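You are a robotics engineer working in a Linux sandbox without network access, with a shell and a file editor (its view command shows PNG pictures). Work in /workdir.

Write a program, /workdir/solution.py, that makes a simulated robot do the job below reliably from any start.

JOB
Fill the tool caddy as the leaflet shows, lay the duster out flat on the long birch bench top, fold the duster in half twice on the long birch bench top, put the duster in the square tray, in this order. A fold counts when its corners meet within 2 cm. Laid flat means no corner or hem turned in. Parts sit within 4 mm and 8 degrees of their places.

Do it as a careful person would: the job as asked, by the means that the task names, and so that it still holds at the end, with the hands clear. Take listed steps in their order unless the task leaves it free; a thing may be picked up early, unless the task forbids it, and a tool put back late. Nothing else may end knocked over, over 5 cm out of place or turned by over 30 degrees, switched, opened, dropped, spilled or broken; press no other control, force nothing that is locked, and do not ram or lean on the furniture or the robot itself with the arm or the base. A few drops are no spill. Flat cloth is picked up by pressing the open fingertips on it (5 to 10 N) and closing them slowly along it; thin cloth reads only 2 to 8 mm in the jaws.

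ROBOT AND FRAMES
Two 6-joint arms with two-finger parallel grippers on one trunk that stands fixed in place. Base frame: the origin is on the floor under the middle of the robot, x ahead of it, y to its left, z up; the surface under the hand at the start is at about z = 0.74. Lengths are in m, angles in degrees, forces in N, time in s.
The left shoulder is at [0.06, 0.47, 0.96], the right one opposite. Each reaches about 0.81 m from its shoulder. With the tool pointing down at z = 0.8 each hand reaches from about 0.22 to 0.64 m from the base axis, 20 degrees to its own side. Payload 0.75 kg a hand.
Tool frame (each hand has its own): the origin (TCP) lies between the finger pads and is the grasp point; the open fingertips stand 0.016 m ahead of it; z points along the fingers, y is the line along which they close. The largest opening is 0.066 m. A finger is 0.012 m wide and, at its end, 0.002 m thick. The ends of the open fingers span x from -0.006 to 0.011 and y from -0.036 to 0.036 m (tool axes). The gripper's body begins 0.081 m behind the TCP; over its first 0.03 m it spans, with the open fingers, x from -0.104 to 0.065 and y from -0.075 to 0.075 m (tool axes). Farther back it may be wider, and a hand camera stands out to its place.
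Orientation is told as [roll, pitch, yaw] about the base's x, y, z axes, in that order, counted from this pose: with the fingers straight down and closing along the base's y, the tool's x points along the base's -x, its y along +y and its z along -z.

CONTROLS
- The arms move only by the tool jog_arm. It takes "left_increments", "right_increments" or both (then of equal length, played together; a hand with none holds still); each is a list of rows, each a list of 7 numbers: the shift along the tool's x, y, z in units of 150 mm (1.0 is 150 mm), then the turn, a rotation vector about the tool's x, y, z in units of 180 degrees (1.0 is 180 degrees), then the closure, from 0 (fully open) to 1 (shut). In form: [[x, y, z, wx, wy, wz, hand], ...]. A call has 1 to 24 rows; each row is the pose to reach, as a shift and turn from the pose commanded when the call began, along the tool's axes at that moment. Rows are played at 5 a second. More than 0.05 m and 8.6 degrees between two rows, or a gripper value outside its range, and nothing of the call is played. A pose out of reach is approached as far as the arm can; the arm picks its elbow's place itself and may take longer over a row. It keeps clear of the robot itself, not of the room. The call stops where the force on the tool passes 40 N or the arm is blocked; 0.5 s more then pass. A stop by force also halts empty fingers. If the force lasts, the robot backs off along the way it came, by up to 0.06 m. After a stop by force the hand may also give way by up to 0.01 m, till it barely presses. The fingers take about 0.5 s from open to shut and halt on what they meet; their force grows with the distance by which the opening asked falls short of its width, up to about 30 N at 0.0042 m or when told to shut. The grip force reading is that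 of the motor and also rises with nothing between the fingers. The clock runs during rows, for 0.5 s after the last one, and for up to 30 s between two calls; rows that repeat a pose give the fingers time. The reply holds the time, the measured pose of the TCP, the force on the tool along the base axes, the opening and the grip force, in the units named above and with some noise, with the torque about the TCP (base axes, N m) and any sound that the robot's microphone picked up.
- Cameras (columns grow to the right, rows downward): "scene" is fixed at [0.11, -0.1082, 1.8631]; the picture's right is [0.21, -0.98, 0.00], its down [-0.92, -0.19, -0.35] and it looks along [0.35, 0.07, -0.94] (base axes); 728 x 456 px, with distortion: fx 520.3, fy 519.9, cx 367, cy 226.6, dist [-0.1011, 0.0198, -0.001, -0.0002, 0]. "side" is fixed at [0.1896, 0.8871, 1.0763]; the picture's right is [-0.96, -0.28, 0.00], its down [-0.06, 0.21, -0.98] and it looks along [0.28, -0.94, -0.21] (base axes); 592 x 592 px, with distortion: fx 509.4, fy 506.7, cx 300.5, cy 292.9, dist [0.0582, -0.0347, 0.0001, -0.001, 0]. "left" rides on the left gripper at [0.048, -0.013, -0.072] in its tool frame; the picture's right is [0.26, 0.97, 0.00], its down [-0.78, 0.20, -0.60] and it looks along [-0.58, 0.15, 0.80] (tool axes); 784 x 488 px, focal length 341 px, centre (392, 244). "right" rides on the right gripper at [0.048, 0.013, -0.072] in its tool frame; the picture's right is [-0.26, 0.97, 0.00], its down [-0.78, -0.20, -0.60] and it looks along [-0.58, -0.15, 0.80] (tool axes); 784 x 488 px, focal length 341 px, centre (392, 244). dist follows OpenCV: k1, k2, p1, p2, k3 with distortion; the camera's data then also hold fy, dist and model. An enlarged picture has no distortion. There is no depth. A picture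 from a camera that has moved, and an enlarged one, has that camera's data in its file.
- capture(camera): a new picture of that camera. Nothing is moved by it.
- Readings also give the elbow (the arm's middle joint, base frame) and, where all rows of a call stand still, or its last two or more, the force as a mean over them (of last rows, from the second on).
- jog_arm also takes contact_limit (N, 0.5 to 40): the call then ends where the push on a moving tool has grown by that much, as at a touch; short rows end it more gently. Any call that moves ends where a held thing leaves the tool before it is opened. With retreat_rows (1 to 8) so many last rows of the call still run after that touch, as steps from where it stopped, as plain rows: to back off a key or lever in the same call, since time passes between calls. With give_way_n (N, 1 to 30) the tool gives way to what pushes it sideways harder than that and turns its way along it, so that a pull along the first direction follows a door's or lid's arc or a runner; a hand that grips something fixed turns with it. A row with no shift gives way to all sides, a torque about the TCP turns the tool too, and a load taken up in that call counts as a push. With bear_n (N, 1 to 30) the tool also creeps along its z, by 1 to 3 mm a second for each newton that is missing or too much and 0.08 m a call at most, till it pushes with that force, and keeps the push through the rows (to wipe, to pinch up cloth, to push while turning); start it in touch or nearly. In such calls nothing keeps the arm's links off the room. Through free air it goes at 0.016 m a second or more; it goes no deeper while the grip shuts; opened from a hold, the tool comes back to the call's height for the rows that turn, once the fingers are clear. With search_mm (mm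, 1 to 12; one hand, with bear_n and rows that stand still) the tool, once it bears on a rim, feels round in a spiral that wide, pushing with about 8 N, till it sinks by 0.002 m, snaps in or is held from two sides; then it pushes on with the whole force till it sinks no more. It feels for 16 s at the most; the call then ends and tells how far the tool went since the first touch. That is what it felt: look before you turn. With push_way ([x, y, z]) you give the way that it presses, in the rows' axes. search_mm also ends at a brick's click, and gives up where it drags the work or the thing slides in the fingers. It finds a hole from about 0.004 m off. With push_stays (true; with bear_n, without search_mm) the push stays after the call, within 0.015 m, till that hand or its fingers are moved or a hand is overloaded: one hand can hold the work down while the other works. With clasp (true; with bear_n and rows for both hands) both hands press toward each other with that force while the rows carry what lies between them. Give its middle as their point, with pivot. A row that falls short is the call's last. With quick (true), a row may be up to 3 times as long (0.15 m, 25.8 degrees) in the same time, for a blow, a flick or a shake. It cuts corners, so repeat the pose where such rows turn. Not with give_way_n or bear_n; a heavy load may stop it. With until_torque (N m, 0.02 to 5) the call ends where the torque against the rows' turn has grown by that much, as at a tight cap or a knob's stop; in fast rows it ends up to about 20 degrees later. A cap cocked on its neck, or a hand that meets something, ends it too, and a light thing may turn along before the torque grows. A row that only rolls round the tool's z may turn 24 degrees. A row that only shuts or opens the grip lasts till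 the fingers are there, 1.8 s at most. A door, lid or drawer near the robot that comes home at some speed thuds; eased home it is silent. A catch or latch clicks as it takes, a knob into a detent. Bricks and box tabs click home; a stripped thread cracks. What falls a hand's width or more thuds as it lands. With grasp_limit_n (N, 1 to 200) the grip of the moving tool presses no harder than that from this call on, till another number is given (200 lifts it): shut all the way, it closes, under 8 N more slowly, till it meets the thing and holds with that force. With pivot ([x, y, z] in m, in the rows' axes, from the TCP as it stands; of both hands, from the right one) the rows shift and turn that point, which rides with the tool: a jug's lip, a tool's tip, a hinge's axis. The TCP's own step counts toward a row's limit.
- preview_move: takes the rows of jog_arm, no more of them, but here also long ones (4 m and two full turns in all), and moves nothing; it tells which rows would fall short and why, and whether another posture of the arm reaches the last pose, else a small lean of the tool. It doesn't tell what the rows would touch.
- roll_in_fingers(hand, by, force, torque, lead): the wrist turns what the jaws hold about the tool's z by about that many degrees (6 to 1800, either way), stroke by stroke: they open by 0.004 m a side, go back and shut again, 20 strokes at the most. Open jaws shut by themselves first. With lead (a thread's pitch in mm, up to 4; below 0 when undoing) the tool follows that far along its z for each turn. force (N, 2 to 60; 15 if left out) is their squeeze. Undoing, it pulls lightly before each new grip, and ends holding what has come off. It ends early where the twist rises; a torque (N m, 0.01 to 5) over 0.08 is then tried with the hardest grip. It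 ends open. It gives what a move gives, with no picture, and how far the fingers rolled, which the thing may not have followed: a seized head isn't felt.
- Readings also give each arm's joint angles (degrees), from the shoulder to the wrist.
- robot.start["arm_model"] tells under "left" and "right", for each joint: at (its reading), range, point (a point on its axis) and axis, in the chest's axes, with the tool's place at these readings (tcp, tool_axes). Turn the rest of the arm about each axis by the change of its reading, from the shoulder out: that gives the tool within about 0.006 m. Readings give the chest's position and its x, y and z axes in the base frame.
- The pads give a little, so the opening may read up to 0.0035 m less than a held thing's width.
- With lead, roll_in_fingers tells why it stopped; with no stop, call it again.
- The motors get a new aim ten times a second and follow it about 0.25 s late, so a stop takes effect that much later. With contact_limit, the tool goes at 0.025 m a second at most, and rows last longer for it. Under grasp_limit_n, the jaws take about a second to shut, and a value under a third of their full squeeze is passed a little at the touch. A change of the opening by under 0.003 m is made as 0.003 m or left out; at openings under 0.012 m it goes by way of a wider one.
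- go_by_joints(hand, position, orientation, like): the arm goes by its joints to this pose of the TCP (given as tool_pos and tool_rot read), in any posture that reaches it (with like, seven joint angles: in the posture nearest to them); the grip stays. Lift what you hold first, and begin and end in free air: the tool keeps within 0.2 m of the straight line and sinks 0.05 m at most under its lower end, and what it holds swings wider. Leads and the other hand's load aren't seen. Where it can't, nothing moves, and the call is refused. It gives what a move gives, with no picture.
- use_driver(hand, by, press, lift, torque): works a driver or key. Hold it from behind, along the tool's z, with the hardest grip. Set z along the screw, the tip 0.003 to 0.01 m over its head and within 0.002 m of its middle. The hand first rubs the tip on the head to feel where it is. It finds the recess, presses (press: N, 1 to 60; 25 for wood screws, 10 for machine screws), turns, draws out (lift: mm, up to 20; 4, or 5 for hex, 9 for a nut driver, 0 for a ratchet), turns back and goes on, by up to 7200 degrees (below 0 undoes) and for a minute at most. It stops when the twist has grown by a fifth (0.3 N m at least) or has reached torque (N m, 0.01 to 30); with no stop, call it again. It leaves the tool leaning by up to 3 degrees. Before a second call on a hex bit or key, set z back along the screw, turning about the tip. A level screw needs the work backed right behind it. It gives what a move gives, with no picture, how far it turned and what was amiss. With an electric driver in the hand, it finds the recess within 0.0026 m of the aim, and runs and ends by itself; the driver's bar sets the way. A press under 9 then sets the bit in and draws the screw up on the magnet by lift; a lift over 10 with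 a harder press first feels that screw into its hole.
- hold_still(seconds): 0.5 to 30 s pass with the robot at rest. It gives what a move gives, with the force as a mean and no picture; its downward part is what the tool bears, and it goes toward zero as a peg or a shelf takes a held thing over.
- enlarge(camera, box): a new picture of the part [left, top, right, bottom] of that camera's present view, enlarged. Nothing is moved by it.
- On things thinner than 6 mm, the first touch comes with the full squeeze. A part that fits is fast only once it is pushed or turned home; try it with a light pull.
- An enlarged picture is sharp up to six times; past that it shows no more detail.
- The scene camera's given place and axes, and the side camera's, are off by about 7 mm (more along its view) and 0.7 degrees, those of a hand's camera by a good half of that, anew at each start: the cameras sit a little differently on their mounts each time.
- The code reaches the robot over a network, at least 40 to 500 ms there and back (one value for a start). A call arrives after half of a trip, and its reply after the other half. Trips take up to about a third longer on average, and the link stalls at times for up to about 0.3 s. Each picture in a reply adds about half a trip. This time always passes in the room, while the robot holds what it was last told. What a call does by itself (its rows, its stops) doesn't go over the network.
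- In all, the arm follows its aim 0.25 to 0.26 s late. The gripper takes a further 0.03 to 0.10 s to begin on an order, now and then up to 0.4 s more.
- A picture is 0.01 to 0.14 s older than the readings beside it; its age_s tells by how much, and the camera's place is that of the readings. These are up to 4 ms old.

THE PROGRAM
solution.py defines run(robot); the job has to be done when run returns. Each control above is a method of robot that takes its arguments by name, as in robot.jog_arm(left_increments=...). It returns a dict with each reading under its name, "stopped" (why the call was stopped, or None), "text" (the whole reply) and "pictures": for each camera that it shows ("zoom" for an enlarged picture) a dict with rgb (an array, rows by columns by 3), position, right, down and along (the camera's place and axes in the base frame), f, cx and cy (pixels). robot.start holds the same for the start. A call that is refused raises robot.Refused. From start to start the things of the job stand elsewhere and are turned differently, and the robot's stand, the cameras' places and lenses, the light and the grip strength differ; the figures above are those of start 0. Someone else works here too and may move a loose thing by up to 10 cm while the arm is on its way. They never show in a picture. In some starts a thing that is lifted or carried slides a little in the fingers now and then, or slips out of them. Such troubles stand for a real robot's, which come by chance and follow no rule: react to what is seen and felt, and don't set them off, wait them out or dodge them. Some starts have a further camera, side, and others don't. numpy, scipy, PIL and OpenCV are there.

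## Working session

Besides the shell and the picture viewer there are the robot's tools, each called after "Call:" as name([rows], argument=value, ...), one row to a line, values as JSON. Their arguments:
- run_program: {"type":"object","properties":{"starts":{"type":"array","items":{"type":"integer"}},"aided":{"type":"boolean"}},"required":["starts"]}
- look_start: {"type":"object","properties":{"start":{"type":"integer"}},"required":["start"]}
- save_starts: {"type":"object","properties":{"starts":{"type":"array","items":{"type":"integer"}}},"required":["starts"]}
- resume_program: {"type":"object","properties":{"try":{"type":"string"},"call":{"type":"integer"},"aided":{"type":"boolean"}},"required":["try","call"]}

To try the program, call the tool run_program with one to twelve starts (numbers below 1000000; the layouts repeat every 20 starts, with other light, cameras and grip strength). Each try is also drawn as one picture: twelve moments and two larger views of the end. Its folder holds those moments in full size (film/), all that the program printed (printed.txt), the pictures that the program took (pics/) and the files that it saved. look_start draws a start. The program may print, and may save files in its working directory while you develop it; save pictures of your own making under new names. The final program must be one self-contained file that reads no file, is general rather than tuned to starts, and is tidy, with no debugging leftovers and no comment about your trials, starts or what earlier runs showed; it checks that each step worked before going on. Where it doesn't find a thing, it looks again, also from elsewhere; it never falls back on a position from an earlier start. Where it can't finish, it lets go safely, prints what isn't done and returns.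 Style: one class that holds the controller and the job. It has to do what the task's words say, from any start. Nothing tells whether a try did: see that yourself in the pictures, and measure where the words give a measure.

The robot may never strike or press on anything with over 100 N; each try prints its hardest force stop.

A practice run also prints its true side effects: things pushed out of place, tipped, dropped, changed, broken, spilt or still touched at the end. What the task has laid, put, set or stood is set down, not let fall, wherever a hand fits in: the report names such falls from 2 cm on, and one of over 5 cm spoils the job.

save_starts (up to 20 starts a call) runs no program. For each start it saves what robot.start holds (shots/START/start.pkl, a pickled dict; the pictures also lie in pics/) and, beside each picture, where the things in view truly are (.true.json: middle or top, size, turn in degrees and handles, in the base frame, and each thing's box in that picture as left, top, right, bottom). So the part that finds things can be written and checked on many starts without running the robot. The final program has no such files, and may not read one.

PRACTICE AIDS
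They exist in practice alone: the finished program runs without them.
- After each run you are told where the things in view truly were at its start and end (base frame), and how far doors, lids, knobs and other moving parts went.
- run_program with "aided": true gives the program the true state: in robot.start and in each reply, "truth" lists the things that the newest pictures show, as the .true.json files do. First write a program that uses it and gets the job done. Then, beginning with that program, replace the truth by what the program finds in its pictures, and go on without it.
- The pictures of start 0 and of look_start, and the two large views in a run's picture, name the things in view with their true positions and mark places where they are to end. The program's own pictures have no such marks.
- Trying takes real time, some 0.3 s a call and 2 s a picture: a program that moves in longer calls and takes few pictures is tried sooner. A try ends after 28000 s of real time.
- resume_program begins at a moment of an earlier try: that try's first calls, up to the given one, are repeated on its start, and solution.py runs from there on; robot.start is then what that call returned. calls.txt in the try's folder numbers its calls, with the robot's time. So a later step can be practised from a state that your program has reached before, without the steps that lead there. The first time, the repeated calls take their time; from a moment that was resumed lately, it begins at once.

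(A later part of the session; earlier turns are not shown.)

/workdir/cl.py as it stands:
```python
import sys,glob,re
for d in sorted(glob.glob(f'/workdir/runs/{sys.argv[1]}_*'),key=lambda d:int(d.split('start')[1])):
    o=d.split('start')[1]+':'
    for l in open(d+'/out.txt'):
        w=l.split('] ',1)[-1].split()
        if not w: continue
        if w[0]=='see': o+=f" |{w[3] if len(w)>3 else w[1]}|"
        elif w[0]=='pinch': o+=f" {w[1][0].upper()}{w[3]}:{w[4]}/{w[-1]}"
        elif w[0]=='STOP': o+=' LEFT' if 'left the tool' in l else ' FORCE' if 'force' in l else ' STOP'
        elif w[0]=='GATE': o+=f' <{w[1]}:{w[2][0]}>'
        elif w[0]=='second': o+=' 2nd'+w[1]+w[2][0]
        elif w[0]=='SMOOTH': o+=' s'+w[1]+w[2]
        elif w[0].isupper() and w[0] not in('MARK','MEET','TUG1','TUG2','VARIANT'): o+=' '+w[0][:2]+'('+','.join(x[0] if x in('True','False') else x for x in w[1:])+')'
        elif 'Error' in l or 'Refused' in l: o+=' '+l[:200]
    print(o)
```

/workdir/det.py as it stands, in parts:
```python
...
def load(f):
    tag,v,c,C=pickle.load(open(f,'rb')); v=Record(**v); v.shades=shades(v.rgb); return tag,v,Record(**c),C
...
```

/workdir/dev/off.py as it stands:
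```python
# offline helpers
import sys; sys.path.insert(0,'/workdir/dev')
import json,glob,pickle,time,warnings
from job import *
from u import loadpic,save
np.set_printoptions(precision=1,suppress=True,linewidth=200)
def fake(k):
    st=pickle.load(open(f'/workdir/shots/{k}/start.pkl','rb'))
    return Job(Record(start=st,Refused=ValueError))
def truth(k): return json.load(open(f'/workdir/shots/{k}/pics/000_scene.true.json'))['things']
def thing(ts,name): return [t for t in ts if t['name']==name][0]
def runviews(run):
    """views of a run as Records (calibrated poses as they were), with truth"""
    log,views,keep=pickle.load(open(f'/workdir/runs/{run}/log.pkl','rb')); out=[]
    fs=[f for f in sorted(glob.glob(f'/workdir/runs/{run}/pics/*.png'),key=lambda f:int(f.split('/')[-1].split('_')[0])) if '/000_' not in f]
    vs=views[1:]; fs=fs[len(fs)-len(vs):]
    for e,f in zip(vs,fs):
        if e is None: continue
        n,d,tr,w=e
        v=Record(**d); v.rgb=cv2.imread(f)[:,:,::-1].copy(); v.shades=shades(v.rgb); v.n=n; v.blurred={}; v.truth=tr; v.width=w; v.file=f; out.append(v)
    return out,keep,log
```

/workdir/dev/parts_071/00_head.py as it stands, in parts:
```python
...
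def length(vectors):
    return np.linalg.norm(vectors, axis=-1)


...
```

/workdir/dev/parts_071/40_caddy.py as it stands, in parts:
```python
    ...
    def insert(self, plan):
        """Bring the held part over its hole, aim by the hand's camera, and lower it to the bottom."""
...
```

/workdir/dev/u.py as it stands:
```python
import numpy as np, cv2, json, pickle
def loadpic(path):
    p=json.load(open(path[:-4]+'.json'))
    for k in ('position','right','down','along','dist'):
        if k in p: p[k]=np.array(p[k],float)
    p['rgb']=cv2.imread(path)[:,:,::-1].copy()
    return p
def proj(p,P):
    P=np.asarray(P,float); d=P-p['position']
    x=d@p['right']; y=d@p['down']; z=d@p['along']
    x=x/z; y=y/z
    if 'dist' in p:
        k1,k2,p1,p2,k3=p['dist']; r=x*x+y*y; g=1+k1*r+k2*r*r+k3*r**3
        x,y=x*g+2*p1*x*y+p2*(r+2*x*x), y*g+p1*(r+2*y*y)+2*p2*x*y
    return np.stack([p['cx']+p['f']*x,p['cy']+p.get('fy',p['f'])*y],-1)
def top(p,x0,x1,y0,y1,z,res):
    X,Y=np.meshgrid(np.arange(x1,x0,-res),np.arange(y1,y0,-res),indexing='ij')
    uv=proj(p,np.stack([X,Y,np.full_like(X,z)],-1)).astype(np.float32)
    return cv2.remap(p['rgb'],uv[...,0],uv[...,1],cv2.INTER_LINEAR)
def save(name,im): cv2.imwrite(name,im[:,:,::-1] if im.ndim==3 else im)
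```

```bash
cd /workdir && python cl.py 071 | cut -c1-900 | grep -A1 "128\|131"; grep -n "STOP" runs/071_start128/out.txt runs/071_start131/out.txt | cut -c1-200 | head; python - <<'E'
import pickle,numpy as np,sys
sys.path.insert(0,'/workdir/dev')
from off import *
for r in ('071_start128','071_start131'):
    log,views,keep=pickle.load(open(f'/workdir/runs/{r}/log.pkl','rb')); last=None
    for i,(c,kw,rep) in enumerate(log):
        for t in rep.get('truth') or []:
            if 'tray' in t['name']:
                p=np.array(t['centre'])
                if last is None or length(p-last)>.003: print(r,i+1,t['name'],p*1000,t['yaw'])
                last=p
E
```

```text
128: |0.25| DR(0.8,0.7) R2:10/1.8 |0.36| SP(1.5,0.7,0.0) LEFT L2:14/1.8 R1:78/2.1 |0.33| DR(1.2,0.8) R0:22/1.8 |0.39| SP(1.7,0.8,0.0) L0:26/1.8 R1:8/1.8 |0.84| SL(23) |0.81| s12 |0.89| s21 |0.9| s10 |0.9| s01 |0.9| s22 |0.91| SP(1.1,0.8,0.7) L0:33/1.8 R1:23/1.5 |0.94| SL(15) |0.92| s23 |0.9| s22 |0.91| SP(1.0,0.8,1.0) L0:8/1.8 R1:5/1.8 |0.91| SL(15) |0.89| s12 |0.89| s21 |0.9| s23 |0.91| s32 |0.91| TU(3.0,0.9,1.0) LEFT L0:18/0.0 L0:16/1.8 2nd61T R3:14/1.5 |0.81| SL(26) |0.83| s12 |0.84| s03 |0.86| s21 |0.86| s23 |0.83| s00 |0.83| s30 |0.85| s11 |0.84| s22 |0.84| SP(1.9,0.9,0.4) L0:22/1.8 R3:26/1.8
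130: |0.25| DR(0.9,0.8) R0:7/1.5 |0.43| SP(1.5,0.8,0.0) L0:16/1.5 R1:19/1.9 |0.68| DR(0.6,0.8) R0:21/1.5 |0.4| SP(1.8,0.9,0.0) LEFT L0:28/1.9 R1:11/0.0 LEFT R1:12/1.9 |0.4| SP(2.2,0.9,1.0) L0:23/1.1 R1:18/4.6 |0.96| L0:42/1.5 R1:44/1.5 |0.44| |0.49| R3:28/2.3 |0.47| LEFT R3:31/2.3 |0.47| |0.47| <f1:F> |0.47| DR(1.4,1.0) R3:93/0.0 LEFT R3:82/2.3 |0.31| DR(1.0,1.0) R3:72/2.3 |0.32| DR(1.1,1.0) R0:74/2.3 |0.41| SP(1.9,1.0,0.9) L0:74/1.5 R1:22/0.0 LEFT R1:11/1.5 |0.5| SP(2.0,1.0,0.9) L3:74/1.9 R2:22/1.9 |0.6| SL(13) |0.64| SP(1.3,0.5,0.7) L3:92/0.0 R1:20/1.5 L0:95/2.3 |0.51| DR(1.0,0.7) R2:7/1.9
131: |0.24| DR(0.7,0.7) R2:23/1.9 |0.45| SP(1.9,0.7,0.0) L2:57/1.9 R0:85/1.9 |0.64| SL(43) |0.66| DR(0.7,0.7) R1:15/0.0 R1:27/1.5 |0.55| SP(1.9,0.9,0.0) L1:19/0.0 R3:102/1.9 L1:19/1.5 |0.62| SL(34) |0.63| DR(0.8,0.8) R2:23/1.5 |0.3| DR(0.9,0.8) R1:78/9.9 |0.35| SP(2.0,0.8,0.8) LEFT L0:74/0.0 R2:25/1.9 L0:78/2.3 |0.45| SP(1.9,0.8,0.8) L0:106/0.0 R1:18/1.1 L0:95/2.3 |0.62| SL(32) |0.68| DR(1.0,0.8) R2:22/1.5 |0.44| SP(1.8,0.9,0.0) LEFT L2:34/1.5 R3:39/1.5 |0.67| SL(20) |0.69| DR(0.6,0.9) R2:12/8.0 |0.39| SP(1.9,0.9,0.0) L2:26/1.9 R3:71/1.9 |0.54| DR(0.7,0.6) FORCE R0:7/0.0 FORCE R0:32/0.0 |0.54| DR(0.6,0.4) R1:17/1.5
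132: |0.26| DR(1.1,0.9) R3:49/2.2 |0.4| TU(2.5,0.9,0.5) L3:68/1.9 2nd60T R1:114/1.9 |0.53| SP(2.0,0.9,1.0) LEFT L3:75/1.5 R0:20/1.5 |0.8| FE(1.2,0.18) L3:59/1.9 R0:24/1.5 |0.57| |0.57| FE(1.7,0.26) LEFT L3:71/1.9 R0:83/1.5 |0.56| |0.56| SP(3.0,1.0,0.8) LEFT L2:20/0.0 R1:18/0.0 L2:23/1.5 R1:16/1.9 |0.97| s11 |0.97| L2:30/1.5 R1:22/1.5 |0.52| |0.52| LEFT R3:43/0.0 |0.52| R1:45/7.4 |0.5| LEFT R1:46/1.9 |0.51| |0.51| <f1:F> |0.51| SP(2.8,0.8,0.9) L3:117/1.9 R0:123/1.9 |0.52| SP(2.7,0.9,0.7) L2:13/1.5 R0:10/1.5 |0.97| s03 |0.97| s11 |0.97| L2:33/1.9 R1:43/1.1 |0.45| |0.53| R3:48/0.0 |0.53| R0:46/0.0 |0.54| R2:37/7.4 |0.5| LEFT R1:49/7.0 |0.49| |0.49| <f1:F>
runs/071_start128/out.txt:77:[310 531s 863r] STOP stopped in row 14 (right hand): the held thing left the tool; the commanded pose is now the measured one
runs/071_start128/out.txt:140:[481 1054s 2246r] STOP stopped in row 15 (left hand): the held thing left the tool; the commanded pose is now the measured one
runs/071_start131/out.txt:105:[376 686s 1510r] STOP stopped in row 15 (left hand): the held thing left the tool; the commanded pose is now the measured one
runs/071_start131/out.txt:128:[452 867s 2241r] STOP stopped in row 12 (left hand): the held thing left the tool; the commanded pose is now the measured one
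runs/071_start131/out.txt:149:[516 1020s 2698r] STOP stopped in row 16 (right hand): the force on the tool passed its limit at 40 N (the readings are from after the stop); the commanded pose is now th
runs/071_start131/out.txt:151:[523 1031s 2728r] STOP stopped in row 13 (right hand): the force on the tool passed its limit at 40 N (the readings are from after the stop); the commanded pose is now thTraceback (most recent call last):
  File "<stdin>", line 9, in <module>
KeyError: 'centre'
```

```bash
cd /workdir && python - <<'E'
import pickle,numpy as np,sys
sys.path.insert(0,'/workdir/dev')
from off import *
for r in ('071_start128','071_start131'):
    log,views,keep=pickle.load(open(f'/workdir/runs/{r}/log.pkl','rb')); last=None
    for i,(c,kw,rep) in enumerate(log):
        for t in rep.get('truth') or []:
            if 'tray' in t['name']:
                p=np.array(t.get('centre') or t.get('top') or t.get('top_centre') or [v for k,v in t.items() if 'top' in k or 'mid' in k][0])
                if last is None or length(p-last)>.003: print(r,i+1,t['name'],p*1000,t.get('yaw'))
                last=p
E
sed -n 138,155p runs/071_start131/out.txt | cut -c1-200
```

```text
071_start128 1 square tray [ 413. -492.  744.] -94.0
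071_start128 75 square tray [ 413. -492.  752.] -94.0
071_start128 76 square tray [ 413. -492.  744.] -94.0
071_start128 76 square tray [ 413. -492.  752.] -94.0
071_start128 77 square tray [ 413. -492.  744.] -94.0
071_start128 77 square tray [ 413. -492.  752.] -94.0
071_start128 78 square tray [ 413. -492.  744.] -94.0
071_start128 78 square tray [ 413. -492.  752.] -94.0
071_start128 79 square tray [ 413. -492.  744.] -94.0
071_start128 79 square tray [ 413. -492.  752.] -94.0
071_start128 80 square tray [ 413. -492.  744.] -94.0
071_start128 80 square tray [ 413. -492.  752.] -94.0
071_start128 81 square tray [ 413. -492.  744.] -94.0
071_start128 81 square tray [ 413. -492.  752.] -94.0
071_start128 82 square tray [ 413. -492.  744.] -94.0
071_start128 82 square tray [ 413. -492.  752.] -94.0
071_start128 83 square tray [ 413. -492.  744.] -94.0
071_start128 83 square tray [ 413. -492.  752.] -94.0
071_start128 84 square tray [ 413. -492.  744.] -94.0
071_start128 84 square tray [ 413. -492.  752.] -94.0
071_start128 85 square tray [ 413. -492.  744.] -94.0
071_start128 293 square tray [ 413. -492.  752.] -94.0
071_start128 294 square tray [ 413. -492.  744.] -94.0
071_start128 294 square tray [ 413. -492.  752.] -94.0
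071_start128 295 square tray [ 413. -492.  744.] -94.0
071_start128 295 square tray [ 413. -492.  752.] -94.0
071_start128 296 square tray [ 413. -492.  744.] -94.0
071_start128 296 square tray [ 413. -492.  752.] -94.0
071_start128 297 square tray [ 413. -492.  744.] -94.0
071_start128 297 square tray [ 413. -492.  752.] -94.0
071_start128 298 square tray [ 413. -492.  744.] -94.0
071_start128 298 square tray [ 413. -492.  752.] -94.0
071_start128 299 square tray [ 413. -492.  744.] -94.0
071_start128 299 square tray [ 413. -492.  752.] -94.0
071_start128 300 square tray [ 413. -492.  744.] -94.0
071_start128 300 square tray [ 413. -492.  752.] -94.0
071_start128 301 square tray [ 413. -492.  744.] -94.0
071_start128 301 square tray [ 413. -492.  752.] -94.0
071_start128 302 square tray [ 413. -492.  744.] -94.0
071_start128 302 square tray [ 413. -492.  752.] -94.0
071_start128 303 square tray [ 413. -492.  744.] -94.0
071_start128 307 square tray [ 413. -492.  752.] -94.0
071_start128 308 square tray [ 413. -492.  744.] -94.0
071_start128 308 square tray [ 413. -492.  752.] -94.0
071_start128 309 square tray [ 413. -492.  744.] -94.0
071_start128 309 square tray [ 413. -492.  752.] -94.0
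071_start128 310 square tray [ 413. -492.  744.] -94.0
071_start128 310 square tray [ 413. -492.  752.] -94.0
071_start128 311 square tray [ 413. -492.  744.] -94.0
071_start128 311 square tray [ 413. -492.  752.] -94.0
071_start128 312 square tray [ 413. -492.  744.] -94.0
071_start128 312 square tray [ 413. -492.  752.] -94.0
071_start128 313 square tray [ 413. -492.  744.] -94.0
071_start128 313 square tray [ 413. -492.  752.] -94.0
071_start128 314 square tray [ 413. -492.  744.] -94.0
071_start128 314 square tray [ 413. -492.  752.] -94.0
071_start128 315 square tray [ 413. -492.  744.] -94.0
071_start128 315 square tray [ 413. -492.  752.] -94.0
071_start128 316 square tray [ 413. -492.  744.] -94.0
071_start128 316 square tray [ 413. -492.  752.] -94.0
071_start128 317 square tray [ 413. -492.  744.] -94.0
071_start128 317 square tray [ 413. -492.  752.] -94.0
071_start128 318 square tray [ 413. -492.  744.] -94.0
071_start128 318 square tray [ 413. -492.  752.] -94.0
071_start128 319 square tray [ 413. -492.  744.] -94.0
071_start128 319 square tray [ 413. -492.  752.] -94.0
071_start128 320 square tray [ 413. -492.  744.] -94.0
071_start128 320 square tray [ 413. -492.  752.] -94.0
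071_start128 321 square tray [ 413. -492.  744.] -94.0
071_start128 321 square tray [ 413. -492.  752.] -94.0
071_start128 322 square tray [ 413. -492.  744.] -94.0
071_start128 322 square tray [ 413. -492.  752.] -94.0
071_start128 323 square tray [ 413. -492.  744.] -94.0
071_start128 323 square tray [ 413. -492.  752.] -94.0
071_start128 324 square tray [ 413. -492.  744.] -94.0
071_start128 324 square tray [ 413. -492.  752.] -94.0
071_start128 325 square tray [ 413. -492.  744.] -94.0
071_start128 325 square tray [ 413. -492.  752.] -94.0
071_start128 326 square tray [ 413. -492.  744.] -94.0
071_start128 329 square tray [ 413. -492.  752.] -94.0
071_start128 330 square tray [ 413. -492.  744.] -94.0
071_start128 330 square tray [ 413. -492.  752.] -94.0
071_start128 331 square tray [ 413. -492.  744.] -94.0
071_start128 331 square tray [ 413. -492.  752.] -94.0
071_start128 332 square tray [ 412. -499.  744.] -94.0
071_start128 332 square tray [ 412. -499.  752.] -94.0
071_start128 333 square tray [ 412. -499.  744.] -94.0
071_start128 333 square tray [ 412. -499.  752.] -94.0
071_start128 334 square tray [ 412. -499.  744.] -94.0
071_start128 334 square tray [ 412. -499.  752.] -94.0
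071_start128 335 square tray [ 497. -474.  790.] -129.0
071_start128 335 square tray [ 495. -477.  798.] -129.0
071_start128 336 square tray [ 550. -393.  755.] -136.0
071_start128 336 square tray [ 549. -394.  763.] -136.0
071_start128 337 square tray [ 548. -392.  744.] -136.0
071_start128 337 square tray [ 548. -392.  752.] -136.0
071_start128 338 square tray [ 548. -392.  744.] -136.0
071_start128 338 square tray [ 548. -392.  752.] -136.0
071_start128 339 square tray [ 548. -392.  744.] -136.0
071_start128 339 square tray [ 548. -392.  752.] -136.0
071_start128 340 square tray [ 548. -392.  744.] -136.0
071_start128 343 square tray [ 548. -392.  752.] -136.0
071_start128 344 square tray [ 548. -392.  744.] -136.0
071_start128 344 square tray [ 548. -392.  752.] -136.0
071_start128 345 square tray [ 548. -392.  744.] -136.0
071_start128 345 square tray [ 548. -392.  752.] -136.0
071_start128 346 square tray [ 548. -392.  744.] -136.0
071_start128 346 square tray [ 548. -392.  752.] -136.0
071_start128 347 square tray [ 548. -392.  744.] -136.0
071_start128 347 square tray [ 548. -392.  752.] -136.0
071_start128 348 square tray [ 548. -392.  744.] -136.0
071_start128 348 square tray [ 548. -392.  752.] -136.0
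071_start128 349 square tray [ 548. -392.  744.] -136.0
071_start128 349 square tray [ 548. -392.  752.] -136.0
071_start128 350 square tray [ 548. -392.  744.] -136.0
071_start128 350 square tray [ 548. -392.  752.] -136.0
071_start128 351 square tray [ 548. -392.  744.] -136.0
071_start128 351 square tray [ 548. -392.  752.] -136.0
071_start128 352 square tray [ 548. -392.  744.] -136.0
071_start128 352 square tray [ 548. -392.  752.] -136.0
071_start128 353 square tray [ 548. -392.  744.] -136.0
071_start128 353 square tray [ 548. -392.  752.] -136.0
071_start128 354 square tray [ 548. -392.  744.] -136.0
071_start128 354 square tray [ 548. -392.  752.] -136.0
071_start128 355 square tray [ 548. -392.  744.] -136.0
071_start128 355 square tray [ 548. -392.  752.] -136.0
071_start128 356 square tray [ 548. -392.  744.] -136.0
071_start128 356 square tray [ 548. -392.  752.] -136.0
071_start128 357 square tray [ 548. -392.  744.] -136.0
071_start128 357 square tray [ 548. -392.  752.] -136.0
071_start128 358 square tray [ 548. -392.  744.] -136.0
071_start128 358 square tray [ 548. -392.  752.] -136.0
071_start128 359 square tray [ 548. -392.  744.] -136.0
071_start128 359 square tray [ 548. -392.  752.] -136.0
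071_start128 360 square tray [ 548. -392.  744.] -136.0
071_start128 364 square tray [ 548. -392.  752.] -136.0
071_start128 365 square tray [ 549. -393.  744.] -136.0
071_start128 365 square tray [ 549. -393.  752.] -136.0
071_start128 366 square tray [ 549. -393.  744.] -136.0
071_start128 366 square tray [ 549. -393.  752.] -136.0
071_start128 367 square tray [ 549. -393.  744.] -136.0
071_start128 369 square tray [ 549. -393.  752.] -136.0
071_start128 370 square tray [ 549. -393.  744.] -136.0
071_start128 370 square tray [ 549. -393.  752.] -136.0
071_start128 371 square tray [ 549. -393.  744.] -136.0
071_start128 371 square tray [ 549. -393.  752.] -136.0
071_start128 372 square tray [ 549. -393.  744.] -136.0
071_start128 374 square tray [ 549. -393.  752.] -136.0
071_start128 375 square tray [ 549. -393.  744.] -136.0
071_start128 375 square tray [ 549. -393.  752.] -136.0
071_start128 376 square tray [ 549. -393.  744.] -136.0
071_start128 376 square tray [ 549. -393.  752.] -136.0
071_start128 377 square tray [ 549. -393.  744.] -136.0
071_start128 379 square tray [ 549. -393.  752.] -136.0
071_start128 380 square tray [ 549. -393.  744.] -136.0
071_start128 380 square tray [ 549. -393.  752.] -136.0
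071_start128 381 square tray [ 549. -393.  744.] -136.0
071_start128 381 square tray [ 549. -393.  752.] -136.0
071_start128 382 square tray [ 549. -393.  744.] -136.0
071_start128 384 square tray [ 549. -393.  752.] -136.0
071_start128 385 square tray [ 549. -393.  744.] -136.0
071_start128 385 square tray [ 549. -393.  752.] -136.0
071_start128 386 square tray [ 549. -393.  744.] -136.0
071_start128 386 square tray [ 549. -393.  752.] -136.0
071_start128 387 square tray [ 549. -393.  744.] -136.0
071_start128 389 square tray [ 549. -393.  752.] -136.0
071_start128 390 square tray [ 549. -393.  744.] -136.0
071_start128 390 square tray [ 549. -393.  752.] -136.0
071_start128 391 square tray [ 549. -393.  744.] -136.0
071_start128 391 square tray [ 549. -393.  752.] -136.0
071_start128 392 square tray [ 549. -393.  744.] -136.0
071_start128 394 square tray [ 549. -393.  752.] -136.0
071_start128 395 square tray [ 549. -393.  744.] -136.0
071_start128 395 square tray [ 549. -393.  752.] -136.0
071_start128 396 square tray [ 549. -393.  744.] -136.0
071_start128 396 square tray [ 549. -393.  752.] -136.0
071_start128 397 square tray [ 549. -393.  744.] -136.0
071_start128 397 square tray [ 549. -393.  752.] -136.0
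071_start128 398 square tray [ 549. -393.  744.] -136.0
071_start128 398 square tray [ 549. -393.  752.] -136.0
071_start128 399 square tray [ 549. -393.  744.] -136.0
071_start128 399 square tray [ 549. -393.  752.] -136.0
071_start128 400 square tray [ 549. -393.  744.] -136.0
071_start128 400 square tray [ 549. -393.  752.] -136.0
071_start128 401 square tray [ 549. -393.  744.] -136.0
071_start128 401 square tray [ 549. -393.  752.] -136.0
071_start128 402 square tray [ 549. -393.  744.] -136.0
071_start128 402 square tray [ 549. -393.  752.] -136.0
071_start128 403 square tray [ 549. -393.  744.] -136.0
071_start128 403 square tray [ 549. -393.  752.] -136.0
071_start128 404 square tray [ 549. -393.  744.] -136.0
071_start128 404 square tray [ 549. -393.  752.] -136.0
071_start128 405 square tray [ 549. -393.  744.] -136.0
071_start128 405 square tray [ 549. -393.  752.] -136.0
071_start128 406 square tray [ 549. -393.  744.] -136.0
071_start128 406 square tray [ 549. -393.  752.] -136.0
071_start128 407 square tray [ 549. -393.  744.] -136.0
071_start128 407 square tray [ 549. -393.  752.] -136.0
071_start128 408 square tray [ 549. -393.  744.] -136.0
071_start128 408 square tray [ 549. -393.  752.] -136.0
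071_start128 409 square tray [ 549. -393.  744.] -136.0
071_start128 409 square tray [ 549. -393.  752.] -136.0
071_start128 410 square tray [ 549. -393.  744.] -136.0
071_start128 414 square tray [ 549. -393.  752.] -136.0
071_start128 415 square tray [ 554. -396.  744.] -138.0
071_start128 415 square tray [ 554. -396.  752.] -138.0
071_start128 416 square tray [ 554. -398.  744.] -138.0
071_start128 416 square tray [ 554. -398.  752.] -138.0
071_start128 417 square tray [ 554. -398.  744.] -138.0
071_start128 419 square tray [ 554. -398.  752.] -138.0
071_start128 420 square tray [ 552. -390.  744.] -136.0
071_start128 420 square tray [ 552. -390.  752.] -136.0
071_start128 421 square tray [ 552. -390.  744.] -136.0
071_start128 421 square tray [ 552. -390.  752.] -136.0
071_start128 422 square tray [ 552. -390.  744.] -136.0
071_start128 424 square tray [ 552. -390.  752.] -136.0
071_start128 425 square tray [ 552. -390.  744.] -136.0
071_start128 425 square tray [ 552. -390.  752.] -136.0
071_start128 426 square tray [ 552. -390.  744.] -136.0
071_start128 426 square tray [ 552. -390.  752.] -136.0
071_start128 427 square tray [ 552. -390.  744.] -136.0
071_start128 429 square tray [ 552. -390.  752.] -136.0
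071_start128 430 square tray [ 552. -390.  744.] -136.0
071_start128 430 square tray [ 552. -390.  752.] -136.0
071_start128 431 square tray [ 552. -390.  744.] -136.0
071_start128 431 square tray [ 552. -390.  752.] -136.0
071_start128 432 square tray [ 552. -390.  744.] -136.0
071_start128 432 square tray [ 552. -390.  752.] -136.0
071_start128 433 square tray [ 552. -390.  744.] -136.0
071_start128 433 square tray [ 552. -390.  752.] -136.0
071_start128 434 square tray [ 552. -390.  744.] -136.0
071_start128 434 square tray [ 552. -390.  752.] -136.0
071_start128 435 square tray [ 552. -390.  744.] -136.0
071_start128 435 square tray [ 552. -390.  752.] -136.0
071_start128 436 square tray [ 552. -390.  744.] -136.0
071_start128 436 square tray [ 552. -390.  752.] -136.0
071_start128 437 square tray [ 552. -390.  744.] -136.0
071_start128 437 square tray [ 552. -390.  752.] -136.0
071_start128 438 square tray [ 552. -390.  744.] -136.0
071_start128 438 square tray [ 552. -390.  752.] -136.0
071_start128 439 square tray [ 552. -390.  744.] -136.0
071_start128 439 square tray [ 552. -390.  752.] -136.0
071_start128 440 square tray [ 552. -390.  744.] -136.0
071_start128 440 square tray [ 552. -390.  752.] -136.0
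071_start128 441 square tray [ 552. -390.  744.] -136.0
071_start128 441 square tray [ 552. -390.  752.] -136.0
071_start128 442 square tray [ 552. -390.  744.] -136.0
071_start128 442 square tray [ 552. -390.  752.] -136.0
071_start128 443 square tray [ 552. -390.  744.] -136.0
071_start128 443 square tray [ 552. -390.  752.] -136.0
071_start128 444 square tray [ 552. -390.  744.] -136.0
071_start128 444 square tray [ 552. -390.  752.] -136.0
071_start128 445 square tray [ 552. -390.  744.] -136.0
071_start128 445 square tray [ 552. -390.  752.] -136.0
071_start128 446 square tray [ 552. -390.  744.] -136.0
071_start128 446 square tray [ 552. -390.  752.] -136.0
071_start128 447 square tray [ 552. -390.  744.] -136.0
071_start128 451 square tray [ 552. -390.  752.] -136.0
071_start128 452 square tray [ 552. -390.  744.] -136.0
071_start128 452 square tray [ 552. -390.  752.] -136.0
071_start128 453 square tray [ 560. -396.  744.] -139.0
071_start128 453 square tray [ 560. -396.  752.] -139.0
071_start128 454 square tray [ 561. -397.  744.] -140.0
071_start128 454 square tray [ 561. -397.  752.] -140.0
071_start128 455 square tray [ 561. -397.  744.] -140.0
071_start128 458 square tray [ 561. -397.  752.] -140.0
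071_start128 459 square tray [ 561. -397.  744.] -140.0
071_start128 459 square tray [ 561. -397.  752.] -140.0
071_start128 460 square tray [ 561. -397.  744.] -140.0
071_start128 460 square tray [ 561. -397.  752.] -140.0
< truncated lines 271-687 >
...71_start131 393 square tray [ 420. -495.  744.] -81.0
071_start131 393 square tray [ 420. -495.  752.] -81.0
071_start131 394 square tray [ 420. -495.  744.] -81.0
071_start131 394 square tray [ 420. -495.  752.] -81.0
071_start131 395 square tray [ 420. -495.  744.] -81.0
071_start131 395 square tray [ 420. -495.  752.] -81.0
071_start131 396 square tray [ 420. -495.  744.] -81.0
071_start131 399 square tray [ 420. -495.  752.] -81.0
071_start131 400 square tray [ 420. -495.  744.] -81.0
071_start131 400 square tray [ 420. -495.  752.] -81.0
071_start131 401 square tray [ 420. -495.  744.] -81.0
071_start131 401 square tray [ 420. -495.  752.] -81.0
071_start131 402 square tray [ 420. -495.  744.] -81.0
071_start131 402 square tray [ 420. -495.  752.] -81.0
071_start131 403 square tray [ 420. -495.  744.] -81.0
071_start131 403 square tray [ 420. -495.  752.] -81.0
071_start131 404 square tray [ 420. -495.  744.] -81.0
071_start131 404 square tray [ 420. -495.  752.] -81.0
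071_start131 405 square tray [ 420. -495.  744.] -81.0
071_start131 405 square tray [ 420. -495.  752.] -81.0
071_start131 406 square tray [ 420. -495.  744.] -81.0
071_start131 406 square tray [ 420. -495.  752.] -81.0
071_start131 407 square tray [ 420. -495.  744.] -81.0
071_start131 407 square tray [ 420. -495.  752.] -81.0
071_start131 408 square tray [ 420. -495.  744.] -81.0
071_start131 408 square tray [ 420. -495.  752.] -81.0
071_start131 409 square tray [ 420. -495.  744.] -81.0
071_start131 409 square tray [ 420. -495.  752.] -81.0
071_start131 410 square tray [ 420. -495.  744.] -81.0
071_start131 410 square tray [ 420. -495.  752.] -81.0
071_start131 411 square tray [ 420. -495.  744.] -81.0
071_start131 411 square tray [ 420. -495.  752.] -81.0
071_start131 412 square tray [ 420. -495.  744.] -81.0
071_start131 412 square tray [ 420. -495.  752.] -81.0
071_start131 413 square tray [ 420. -495.  744.] -81.0
071_start131 413 square tray [ 420. -495.  752.] -81.0
071_start131 414 square tray [ 420. -495.  744.] -81.0
071_start131 414 square tray [ 420. -495.  752.] -81.0
071_start131 415 square tray [ 420. -495.  744.] -81.0
071_start131 415 square tray [ 420. -495.  752.] -81.0
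071_start131 416 square tray [ 420. -495.  744.] -81.0
071_start131 416 square tray [ 420. -495.  752.] -81.0
071_start131 417 square tray [ 420. -495.  744.] -81.0
071_start131 417 square tray [ 420. -495.  752.] -81.0
071_start131 418 square tray [ 420. -495.  744.] -81.0
071_start131 418 square tray [ 420. -495.  752.] -81.0
071_start131 419 square tray [ 420. -495.  744.] -81.0
071_start131 419 square tray [ 420. -495.  752.] -81.0
071_start131 420 square tray [ 420. -495.  744.] -81.0
071_start131 420 square tray [ 420. -495.  752.] -81.0
071_start131 421 square tray [ 420. -495.  744.] -81.0
071_start131 421 square tray [ 420. -495.  752.] -81.0
071_start131 422 square tray [ 420. -495.  744.] -81.0
071_start131 422 square tray [ 420. -495.  752.] -81.0
071_start131 423 square tray [ 420. -495.  744.] -81.0
071_start131 423 square tray [ 420. -495.  752.] -81.0
071_start131 424 square tray [ 420. -495.  744.] -81.0
071_start131 424 square tray [ 420. -495.  752.] -81.0
071_start131 425 square tray [ 420. -495.  744.] -81.0
071_start131 428 square tray [ 420. -495.  752.] -81.0
071_start131 429 square tray [ 420. -495.  744.] -81.0
071_start131 429 square tray [ 420. -495.  752.] -81.0
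071_start131 430 square tray [ 420. -495.  744.] -81.0
071_start131 430 square tray [ 420. -495.  752.] -81.0
071_start131 431 square tray [ 420. -495.  744.] -81.0
071_start131 433 square tray [ 420. -495.  752.] -81.0
071_start131 434 square tray [ 420. -495.  744.] -81.0
071_start131 434 square tray [ 420. -495.  752.] -81.0
071_start131 435 square tray [ 420. -495.  744.] -81.0
071_start131 435 square tray [ 420. -495.  752.] -81.0
071_start131 436 square tray [ 420. -495.  744.] -81.0
071_start131 436 square tray [ 420. -495.  752.] -81.0
071_start131 437 square tray [ 420. -495.  744.] -81.0
071_start131 437 square tray [ 420. -495.  752.] -81.0
071_start131 438 square tray [ 420. -495.  744.] -81.0
071_start131 438 square tray [ 420. -495.  752.] -81.0
071_start131 439 square tray [ 420. -495.  744.] -81.0
071_start131 439 square tray [ 420. -495.  752.] -81.0
071_start131 440 square tray [ 420. -495.  744.] -81.0
071_start131 440 square tray [ 420. -495.  752.] -81.0
071_start131 441 square tray [ 420. -495.  744.] -81.0
071_start131 441 square tray [ 420. -495.  752.] -81.0
071_start131 442 square tray [ 420. -495.  744.] -81.0
071_start131 442 square tray [ 420. -495.  752.] -81.0
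071_start131 443 square tray [ 420. -495.  744.] -81.0
071_start131 443 square tray [ 420. -495.  752.] -81.0
071_start131 444 square tray [ 420. -495.  744.] -81.0
071_start131 444 square tray [ 420. -495.  752.] -81.0
071_start131 445 square tray [ 420. -495.  744.] -81.0
071_start131 445 square tray [ 420. -495.  752.] -81.0
071_start131 446 square tray [ 420. -495.  744.] -81.0
071_start131 449 square tray [ 420. -495.  752.] -81.0
071_start131 450 square tray [ 420. -495.  744.] -81.0
071_start131 450 square tray [ 420. -495.  752.] -81.0
071_start131 451 square tray [ 420. -495.  744.] -81.0
071_start131 451 square tray [ 420. -495.  752.] -81.0
071_start131 452 square tray [ 420. -495.  744.] -81.0
071_start131 452 square tray [ 420. -495.  752.] -81.0
071_start131 453 square tray [ 420. -495.  744.] -81.0
071_start131 453 square tray [ 420. -495.  752.] -81.0
071_start131 454 square tray [ 420. -495.  744.] -81.0
071_start131 454 square tray [ 420. -495.  752.] -81.0
071_start131 455 square tray [ 420. -495.  744.] -81.0
071_start131 455 square tray [ 420. -495.  752.] -81.0
071_start131 456 square tray [ 420. -495.  744.] -81.0
071_start131 456 square tray [ 420. -495.  752.] -81.0
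071_start131 457 square tray [ 420. -495.  744.] -81.0
071_start131 457 square tray [ 420. -495.  752.] -81.0
071_start131 458 square tray [ 420. -495.  744.] -81.0
071_start131 458 square tray [ 420. -495.  752.] -81.0
071_start131 459 square tray [ 420. -495.  744.] -81.0
071_start131 459 square tray [ 420. -495.  752.] -81.0
071_start131 460 square tray [ 420. -495.  744.] -81.0
071_start131 460 square tray [ 420. -495.  752.] -81.0
071_start131 461 square tray [ 420. -495.  744.] -81.0
071_start131 461 square tray [ 420. -495.  752.] -81.0
071_start131 462 square tray [ 420. -495.  744.] -81.0
071_start131 462 square tray [ 420. -495.  752.] -81.0
071_start131 463 square tray [ 420. -495.  744.] -81.0
071_start131 463 square tray [ 420. -495.  752.] -81.0
071_start131 464 square tray [ 420. -495.  744.] -81.0
071_start131 464 square tray [ 420. -495.  752.] -81.0
071_start131 465 square tray [ 420. -495.  744.] -81.0
071_start131 465 square tray [ 420. -495.  752.] -81.0
071_start131 466 square tray [ 420. -495.  744.] -81.0
071_start131 466 square tray [ 420. -495.  752.] -81.0
071_start131 467 square tray [ 420. -495.  744.] -81.0
071_start131 467 square tray [ 420. -495.  752.] -81.0
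071_start131 468 square tray [ 420. -495.  744.] -81.0
071_start131 468 square tray [ 420. -495.  752.] -81.0
071_start131 469 square tray [ 420. -495.  744.] -81.0
071_start131 469 square tray [ 420. -495.  752.] -81.0
071_start131 470 square tray [ 420. -495.  744.] -81.0
071_start131 473 square tray [ 420. -495.  752.] -81.0
071_start131 474 square tray [ 420. -495.  744.] -81.0
071_start131 474 square tray [ 420. -495.  752.] -81.0
071_start131 475 square tray [ 420. -495.  744.] -81.0
071_start131 475 square tray [ 420. -495.  752.] -81.0
071_start131 476 square tray [ 420. -495.  744.] -81.0
071_start131 478 square tray [ 420. -495.  752.] -81.0
071_start131 479 square tray [ 420. -495.  744.] -81.0
071_start131 479 square tray [ 420. -495.  752.] -81.0
071_start131 480 square tray [ 420. -495.  744.] -81.0
071_start131 480 square tray [ 420. -495.  752.] -81.0
071_start131 481 square tray [ 420. -495.  744.] -81.0
071_start131 481 square tray [ 420. -495.  752.] -81.0
071_start131 482 square tray [ 420. -495.  744.] -81.0
071_start131 484 square tray [ 420. -495.  752.] -81.0
071_start131 485 square tray [ 420. -495.  744.] -81.0
071_start131 485 square tray [ 420. -495.  752.] -81.0
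071_start131 486 square tray [ 420. -495.  744.] -81.0
071_start131 486 square tray [ 420. -495.  752.] -81.0
071_start131 487 square tray [ 420. -495.  744.] -81.0
071_start131 490 square tray [ 420. -495.  752.] -81.0
071_start131 491 square tray [ 420. -495.  744.] -81.0
071_start131 491 square tray [ 420. -495.  752.] -81.0
071_start131 492 square tray [ 420. -495.  744.] -81.0
071_start131 492 square tray [ 420. -495.  752.] -81.0
071_start131 493 square tray [ 420. -495.  744.] -81.0
071_start131 493 square tray [ 420. -495.  752.] -81.0
071_start131 494 square tray [ 420. -495.  744.] -81.0
071_start131 494 square tray [ 420. -495.  752.] -81.0
071_start131 495 square tray [ 420. -495.  744.] -81.0
071_start131 495 square tray [ 420. -495.  752.] -81.0
071_start131 496 square tray [ 420. -495.  744.] -81.0
071_start131 496 square tray [ 420. -495.  752.] -81.0
071_start131 497 square tray [ 420. -495.  744.] -81.0
071_start131 497 square tray [ 420. -495.  752.] -81.0
071_start131 498 square tray [ 420. -495.  744.] -81.0
071_start131 498 square tray [ 420. -495.  752.] -81.0
071_start131 499 square tray [ 420. -495.  744.] -81.0
071_start131 499 square tray [ 420. -495.  752.] -81.0
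071_start131 500 square tray [ 420. -495.  744.] -81.0
071_start131 500 square tray [ 420. -495.  752.] -81.0
071_start131 501 square tray [ 420. -495.  744.] -81.0
071_start131 501 square tray [ 420. -495.  752.] -81.0
071_start131 502 square tray [ 420. -495.  744.] -81.0
071_start131 502 square tray [ 420. -495.  752.] -81.0
071_start131 503 square tray [ 420. -495.  744.] -81.0
071_start131 503 square tray [ 420. -495.  752.] -81.0
071_start131 504 square tray [ 420. -495.  744.] -81.0
071_start131 504 square tray [ 420. -495.  752.] -81.0
071_start131 505 square tray [ 420. -495.  744.] -81.0
071_start131 505 square tray [ 420. -495.  752.] -81.0
071_start131 506 square tray [ 420. -495.  744.] -81.0
071_start131 506 square tray [ 420. -495.  752.] -81.0
071_start131 507 square tray [ 420. -495.  744.] -81.0
071_start131 507 square tray [ 420. -495.  752.] -81.0
071_start131 508 square tray [ 420. -495.  744.] -81.0
071_start131 508 square tray [ 420. -495.  752.] -81.0
071_start131 509 square tray [ 420. -495.  744.] -81.0
071_start131 509 square tray [ 420. -495.  752.] -81.0
071_start131 510 square tray [ 420. -495.  744.] -81.0
071_start131 513 square tray [ 420. -495.  752.] -81.0
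071_start131 514 square tray [ 420. -495.  744.] -81.0
071_start131 514 square tray [ 420. -495.  752.] -81.0
071_start131 515 square tray [ 420. -495.  744.] -81.0
071_start131 515 square tray [ 420. -495.  752.] -81.0
071_start131 516 square tray [ 431. -493.  744.] -81.0
071_start131 516 square tray [ 431. -493.  752.] -81.0
071_start131 517 square tray [ 431. -493.  744.] -81.0
071_start131 517 square tray [ 431. -493.  752.] -81.0
071_start131 518 square tray [ 431. -493.  744.] -81.0
071_start131 518 square tray [ 431. -493.  752.] -81.0
071_start131 519 square tray [ 431. -493.  744.] -81.0
071_start131 519 square tray [ 431. -493.  752.] -81.0
071_start131 520 square tray [ 431. -493.  744.] -81.0
071_start131 520 square tray [ 431. -493.  752.] -81.0
071_start131 521 square tray [ 431. -493.  744.] -81.0
071_start131 521 square tray [ 431. -493.  752.] -81.0
071_start131 522 square tray [ 431. -493.  744.] -81.0
071_start131 522 square tray [ 431. -493.  752.] -81.0
071_start131 523 square tray [ 433. -492.  744.] -81.0
071_start131 523 square tray [ 433. -492.  752.] -81.0
071_start131 524 square tray [ 439. -492.  744.] -81.0
071_start131 524 square tray [ 439. -492.  752.] -81.0
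071_start131 525 square tray [ 439. -492.  744.] -81.0
071_start131 525 square tray [ 439. -492.  752.] -81.0
071_start131 526 square tray [ 439. -492.  744.] -81.0
071_start131 526 square tray [ 439. -492.  752.] -81.0
071_start131 527 square tray [ 438. -492.  744.] -81.0
071_start131 527 square tray [ 438. -492.  752.] -81.0
071_start131 528 square tray [ 438. -492.  744.] -81.0
071_start131 531 square tray [ 438. -492.  752.] -81.0
071_start131 532 square tray [ 438. -492.  744.] -81.0
071_start131 532 square tray [ 438. -492.  752.] -81.0
071_start131 533 square tray [ 438. -492.  744.] -81.0
071_start131 533 square tray [ 438. -492.  752.] -81.0
071_start131 534 square tray [ 438. -492.  744.] -81.0
071_start131 534 square tray [ 438. -492.  752.] -81.0
071_start131 535 square tray [ 438. -492.  744.] -81.0
071_start131 535 square tray [ 438. -492.  752.] -81.0
071_start131 536 square tray [ 438. -492.  744.] -81.0
071_start131 536 square tray [ 438. -492.  752.] -81.0
071_start131 537 square tray [ 438. -492.  744.] -81.0
071_start131 538 square tray [ 438. -492.  752.] -81.0
071_start131 539 square tray [ 438. -492.  744.] -81.0
071_start131 539 square tray [ 438. -492.  752.] -81.0
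071_start131 540 square tray [ 438. -492.  744.] -81.0
071_start131 540 square tray [ 438. -492.  752.] -81.0
071_start131 541 square tray [ 438. -492.  744.] -81.0
071_start131 541 square tray [ 438. -492.  752.] -81.0
[481 933s 2487r] pinch right corner 2 12 lean 0/-180 w 8.0
[489 954s 2547r] see 0.36 open 0.39 top 0.771 [[313, 267, 1], [156, 209, 1], [5, 33, 21], [178, 139, 1]] quad [[8, 25], [-24, 75], [292, 298], [347, 212]] sides [ 59 387 102 387] gaps [12 28 19 42]
[489 954s 2547r] MARK it489
[489 954s 2547r] SPREAD 1.9 0.9 0.0
[496 976s 2592r] pinch left corner 2 26 lean 21/-15 w 1.9
[496 976s 2592r] pinch right corner 3 71 lean 0/0 w 1.9
[505 995s 2651r] held 0.33 open 0.48 top 0.779 [[45, 372, 31], [153, 134, 17], [15, 0, 26], [79, 224, 5]] quad [[36, 50], [-23, 274], [87, 326], [183, 127]] sides [232 122 222 166] gaps [23 20 10 17]
[505 995s 2651r] hems [ 94.5 210.1] -25 0.266
[512 1008s 2667r] see 0.52 open 0.54 top 0.774 [[44, 372, 28], [153, 132, 17], [27, -1, 21], [78, 226, 6]] quad [[-10, 0], [-31, 367], [75, 383], [170, 97]] sides [367 107 301 204] gaps [16 22 20 23]
[512 1008s 2667r] MARK it512
[512 1008s 2667r] DRAG 0.7 0.6
[516 1020s 2698r] STOP stopped in row 16 (right hand): the force on the tool passed its limit at 40 N (the readings are from after the stop); the commanded pose is now the measured one
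[518 1022s 2705r] pinch right corner 0 7 lean 0/0 w 0.0
[523 1031s 2728r] STOP stopped in row 13 (right hand): the force on the tool passed its limit at 40 N (the readings are from after the stop); the commanded pose is now the measured one
[525 1033s 2734r] pinch right corner 0 32 lean 0/0 w 0.0
[530 1041s 2753r] see 0.52 open 0.54 top 0.774 [[43, 368, 34], [153, 133, 17], [27, -1, 20], [78, 226, 6]] quad [[-9, 1], [-32, 370], [75, 382], [170, 99]] sides [370 108 299 204] gaps [16 25 22 22]
[530 1041s 2753r] MARK it530
[530 1041s 2753r] DRAG 0.6 0.4
```

```bash
cd /workdir && cat > t19.py <<'E'
import glob,re,cv2,numpy as np
ims=[]
for f in sorted(glob.glob('runs/071_*/out.txt')):
    L=open(f).read().split('\n')
    for i,l in enumerate(L):
        if '] fold1 l tip' in l:
            n=int(L[i+1][1:].split()[0]); im=cv2.imread(f.replace('out.txt',f's{n:03d}_held.png'))[170:]
            cv2.putText(im,f.split('start')[1][:3]+f'/{n}',(5,15),0,.5,(0,0,255),1); ims.append(im)
while len(ims)%4: ims.append(ims[0]*0)
cv2.imwrite('v/a.png',np.vstack([np.hstack(ims[i:i+4]) for i in range(0,len(ims),4)]))
E
python t19.py
```

```text
(no output)
```

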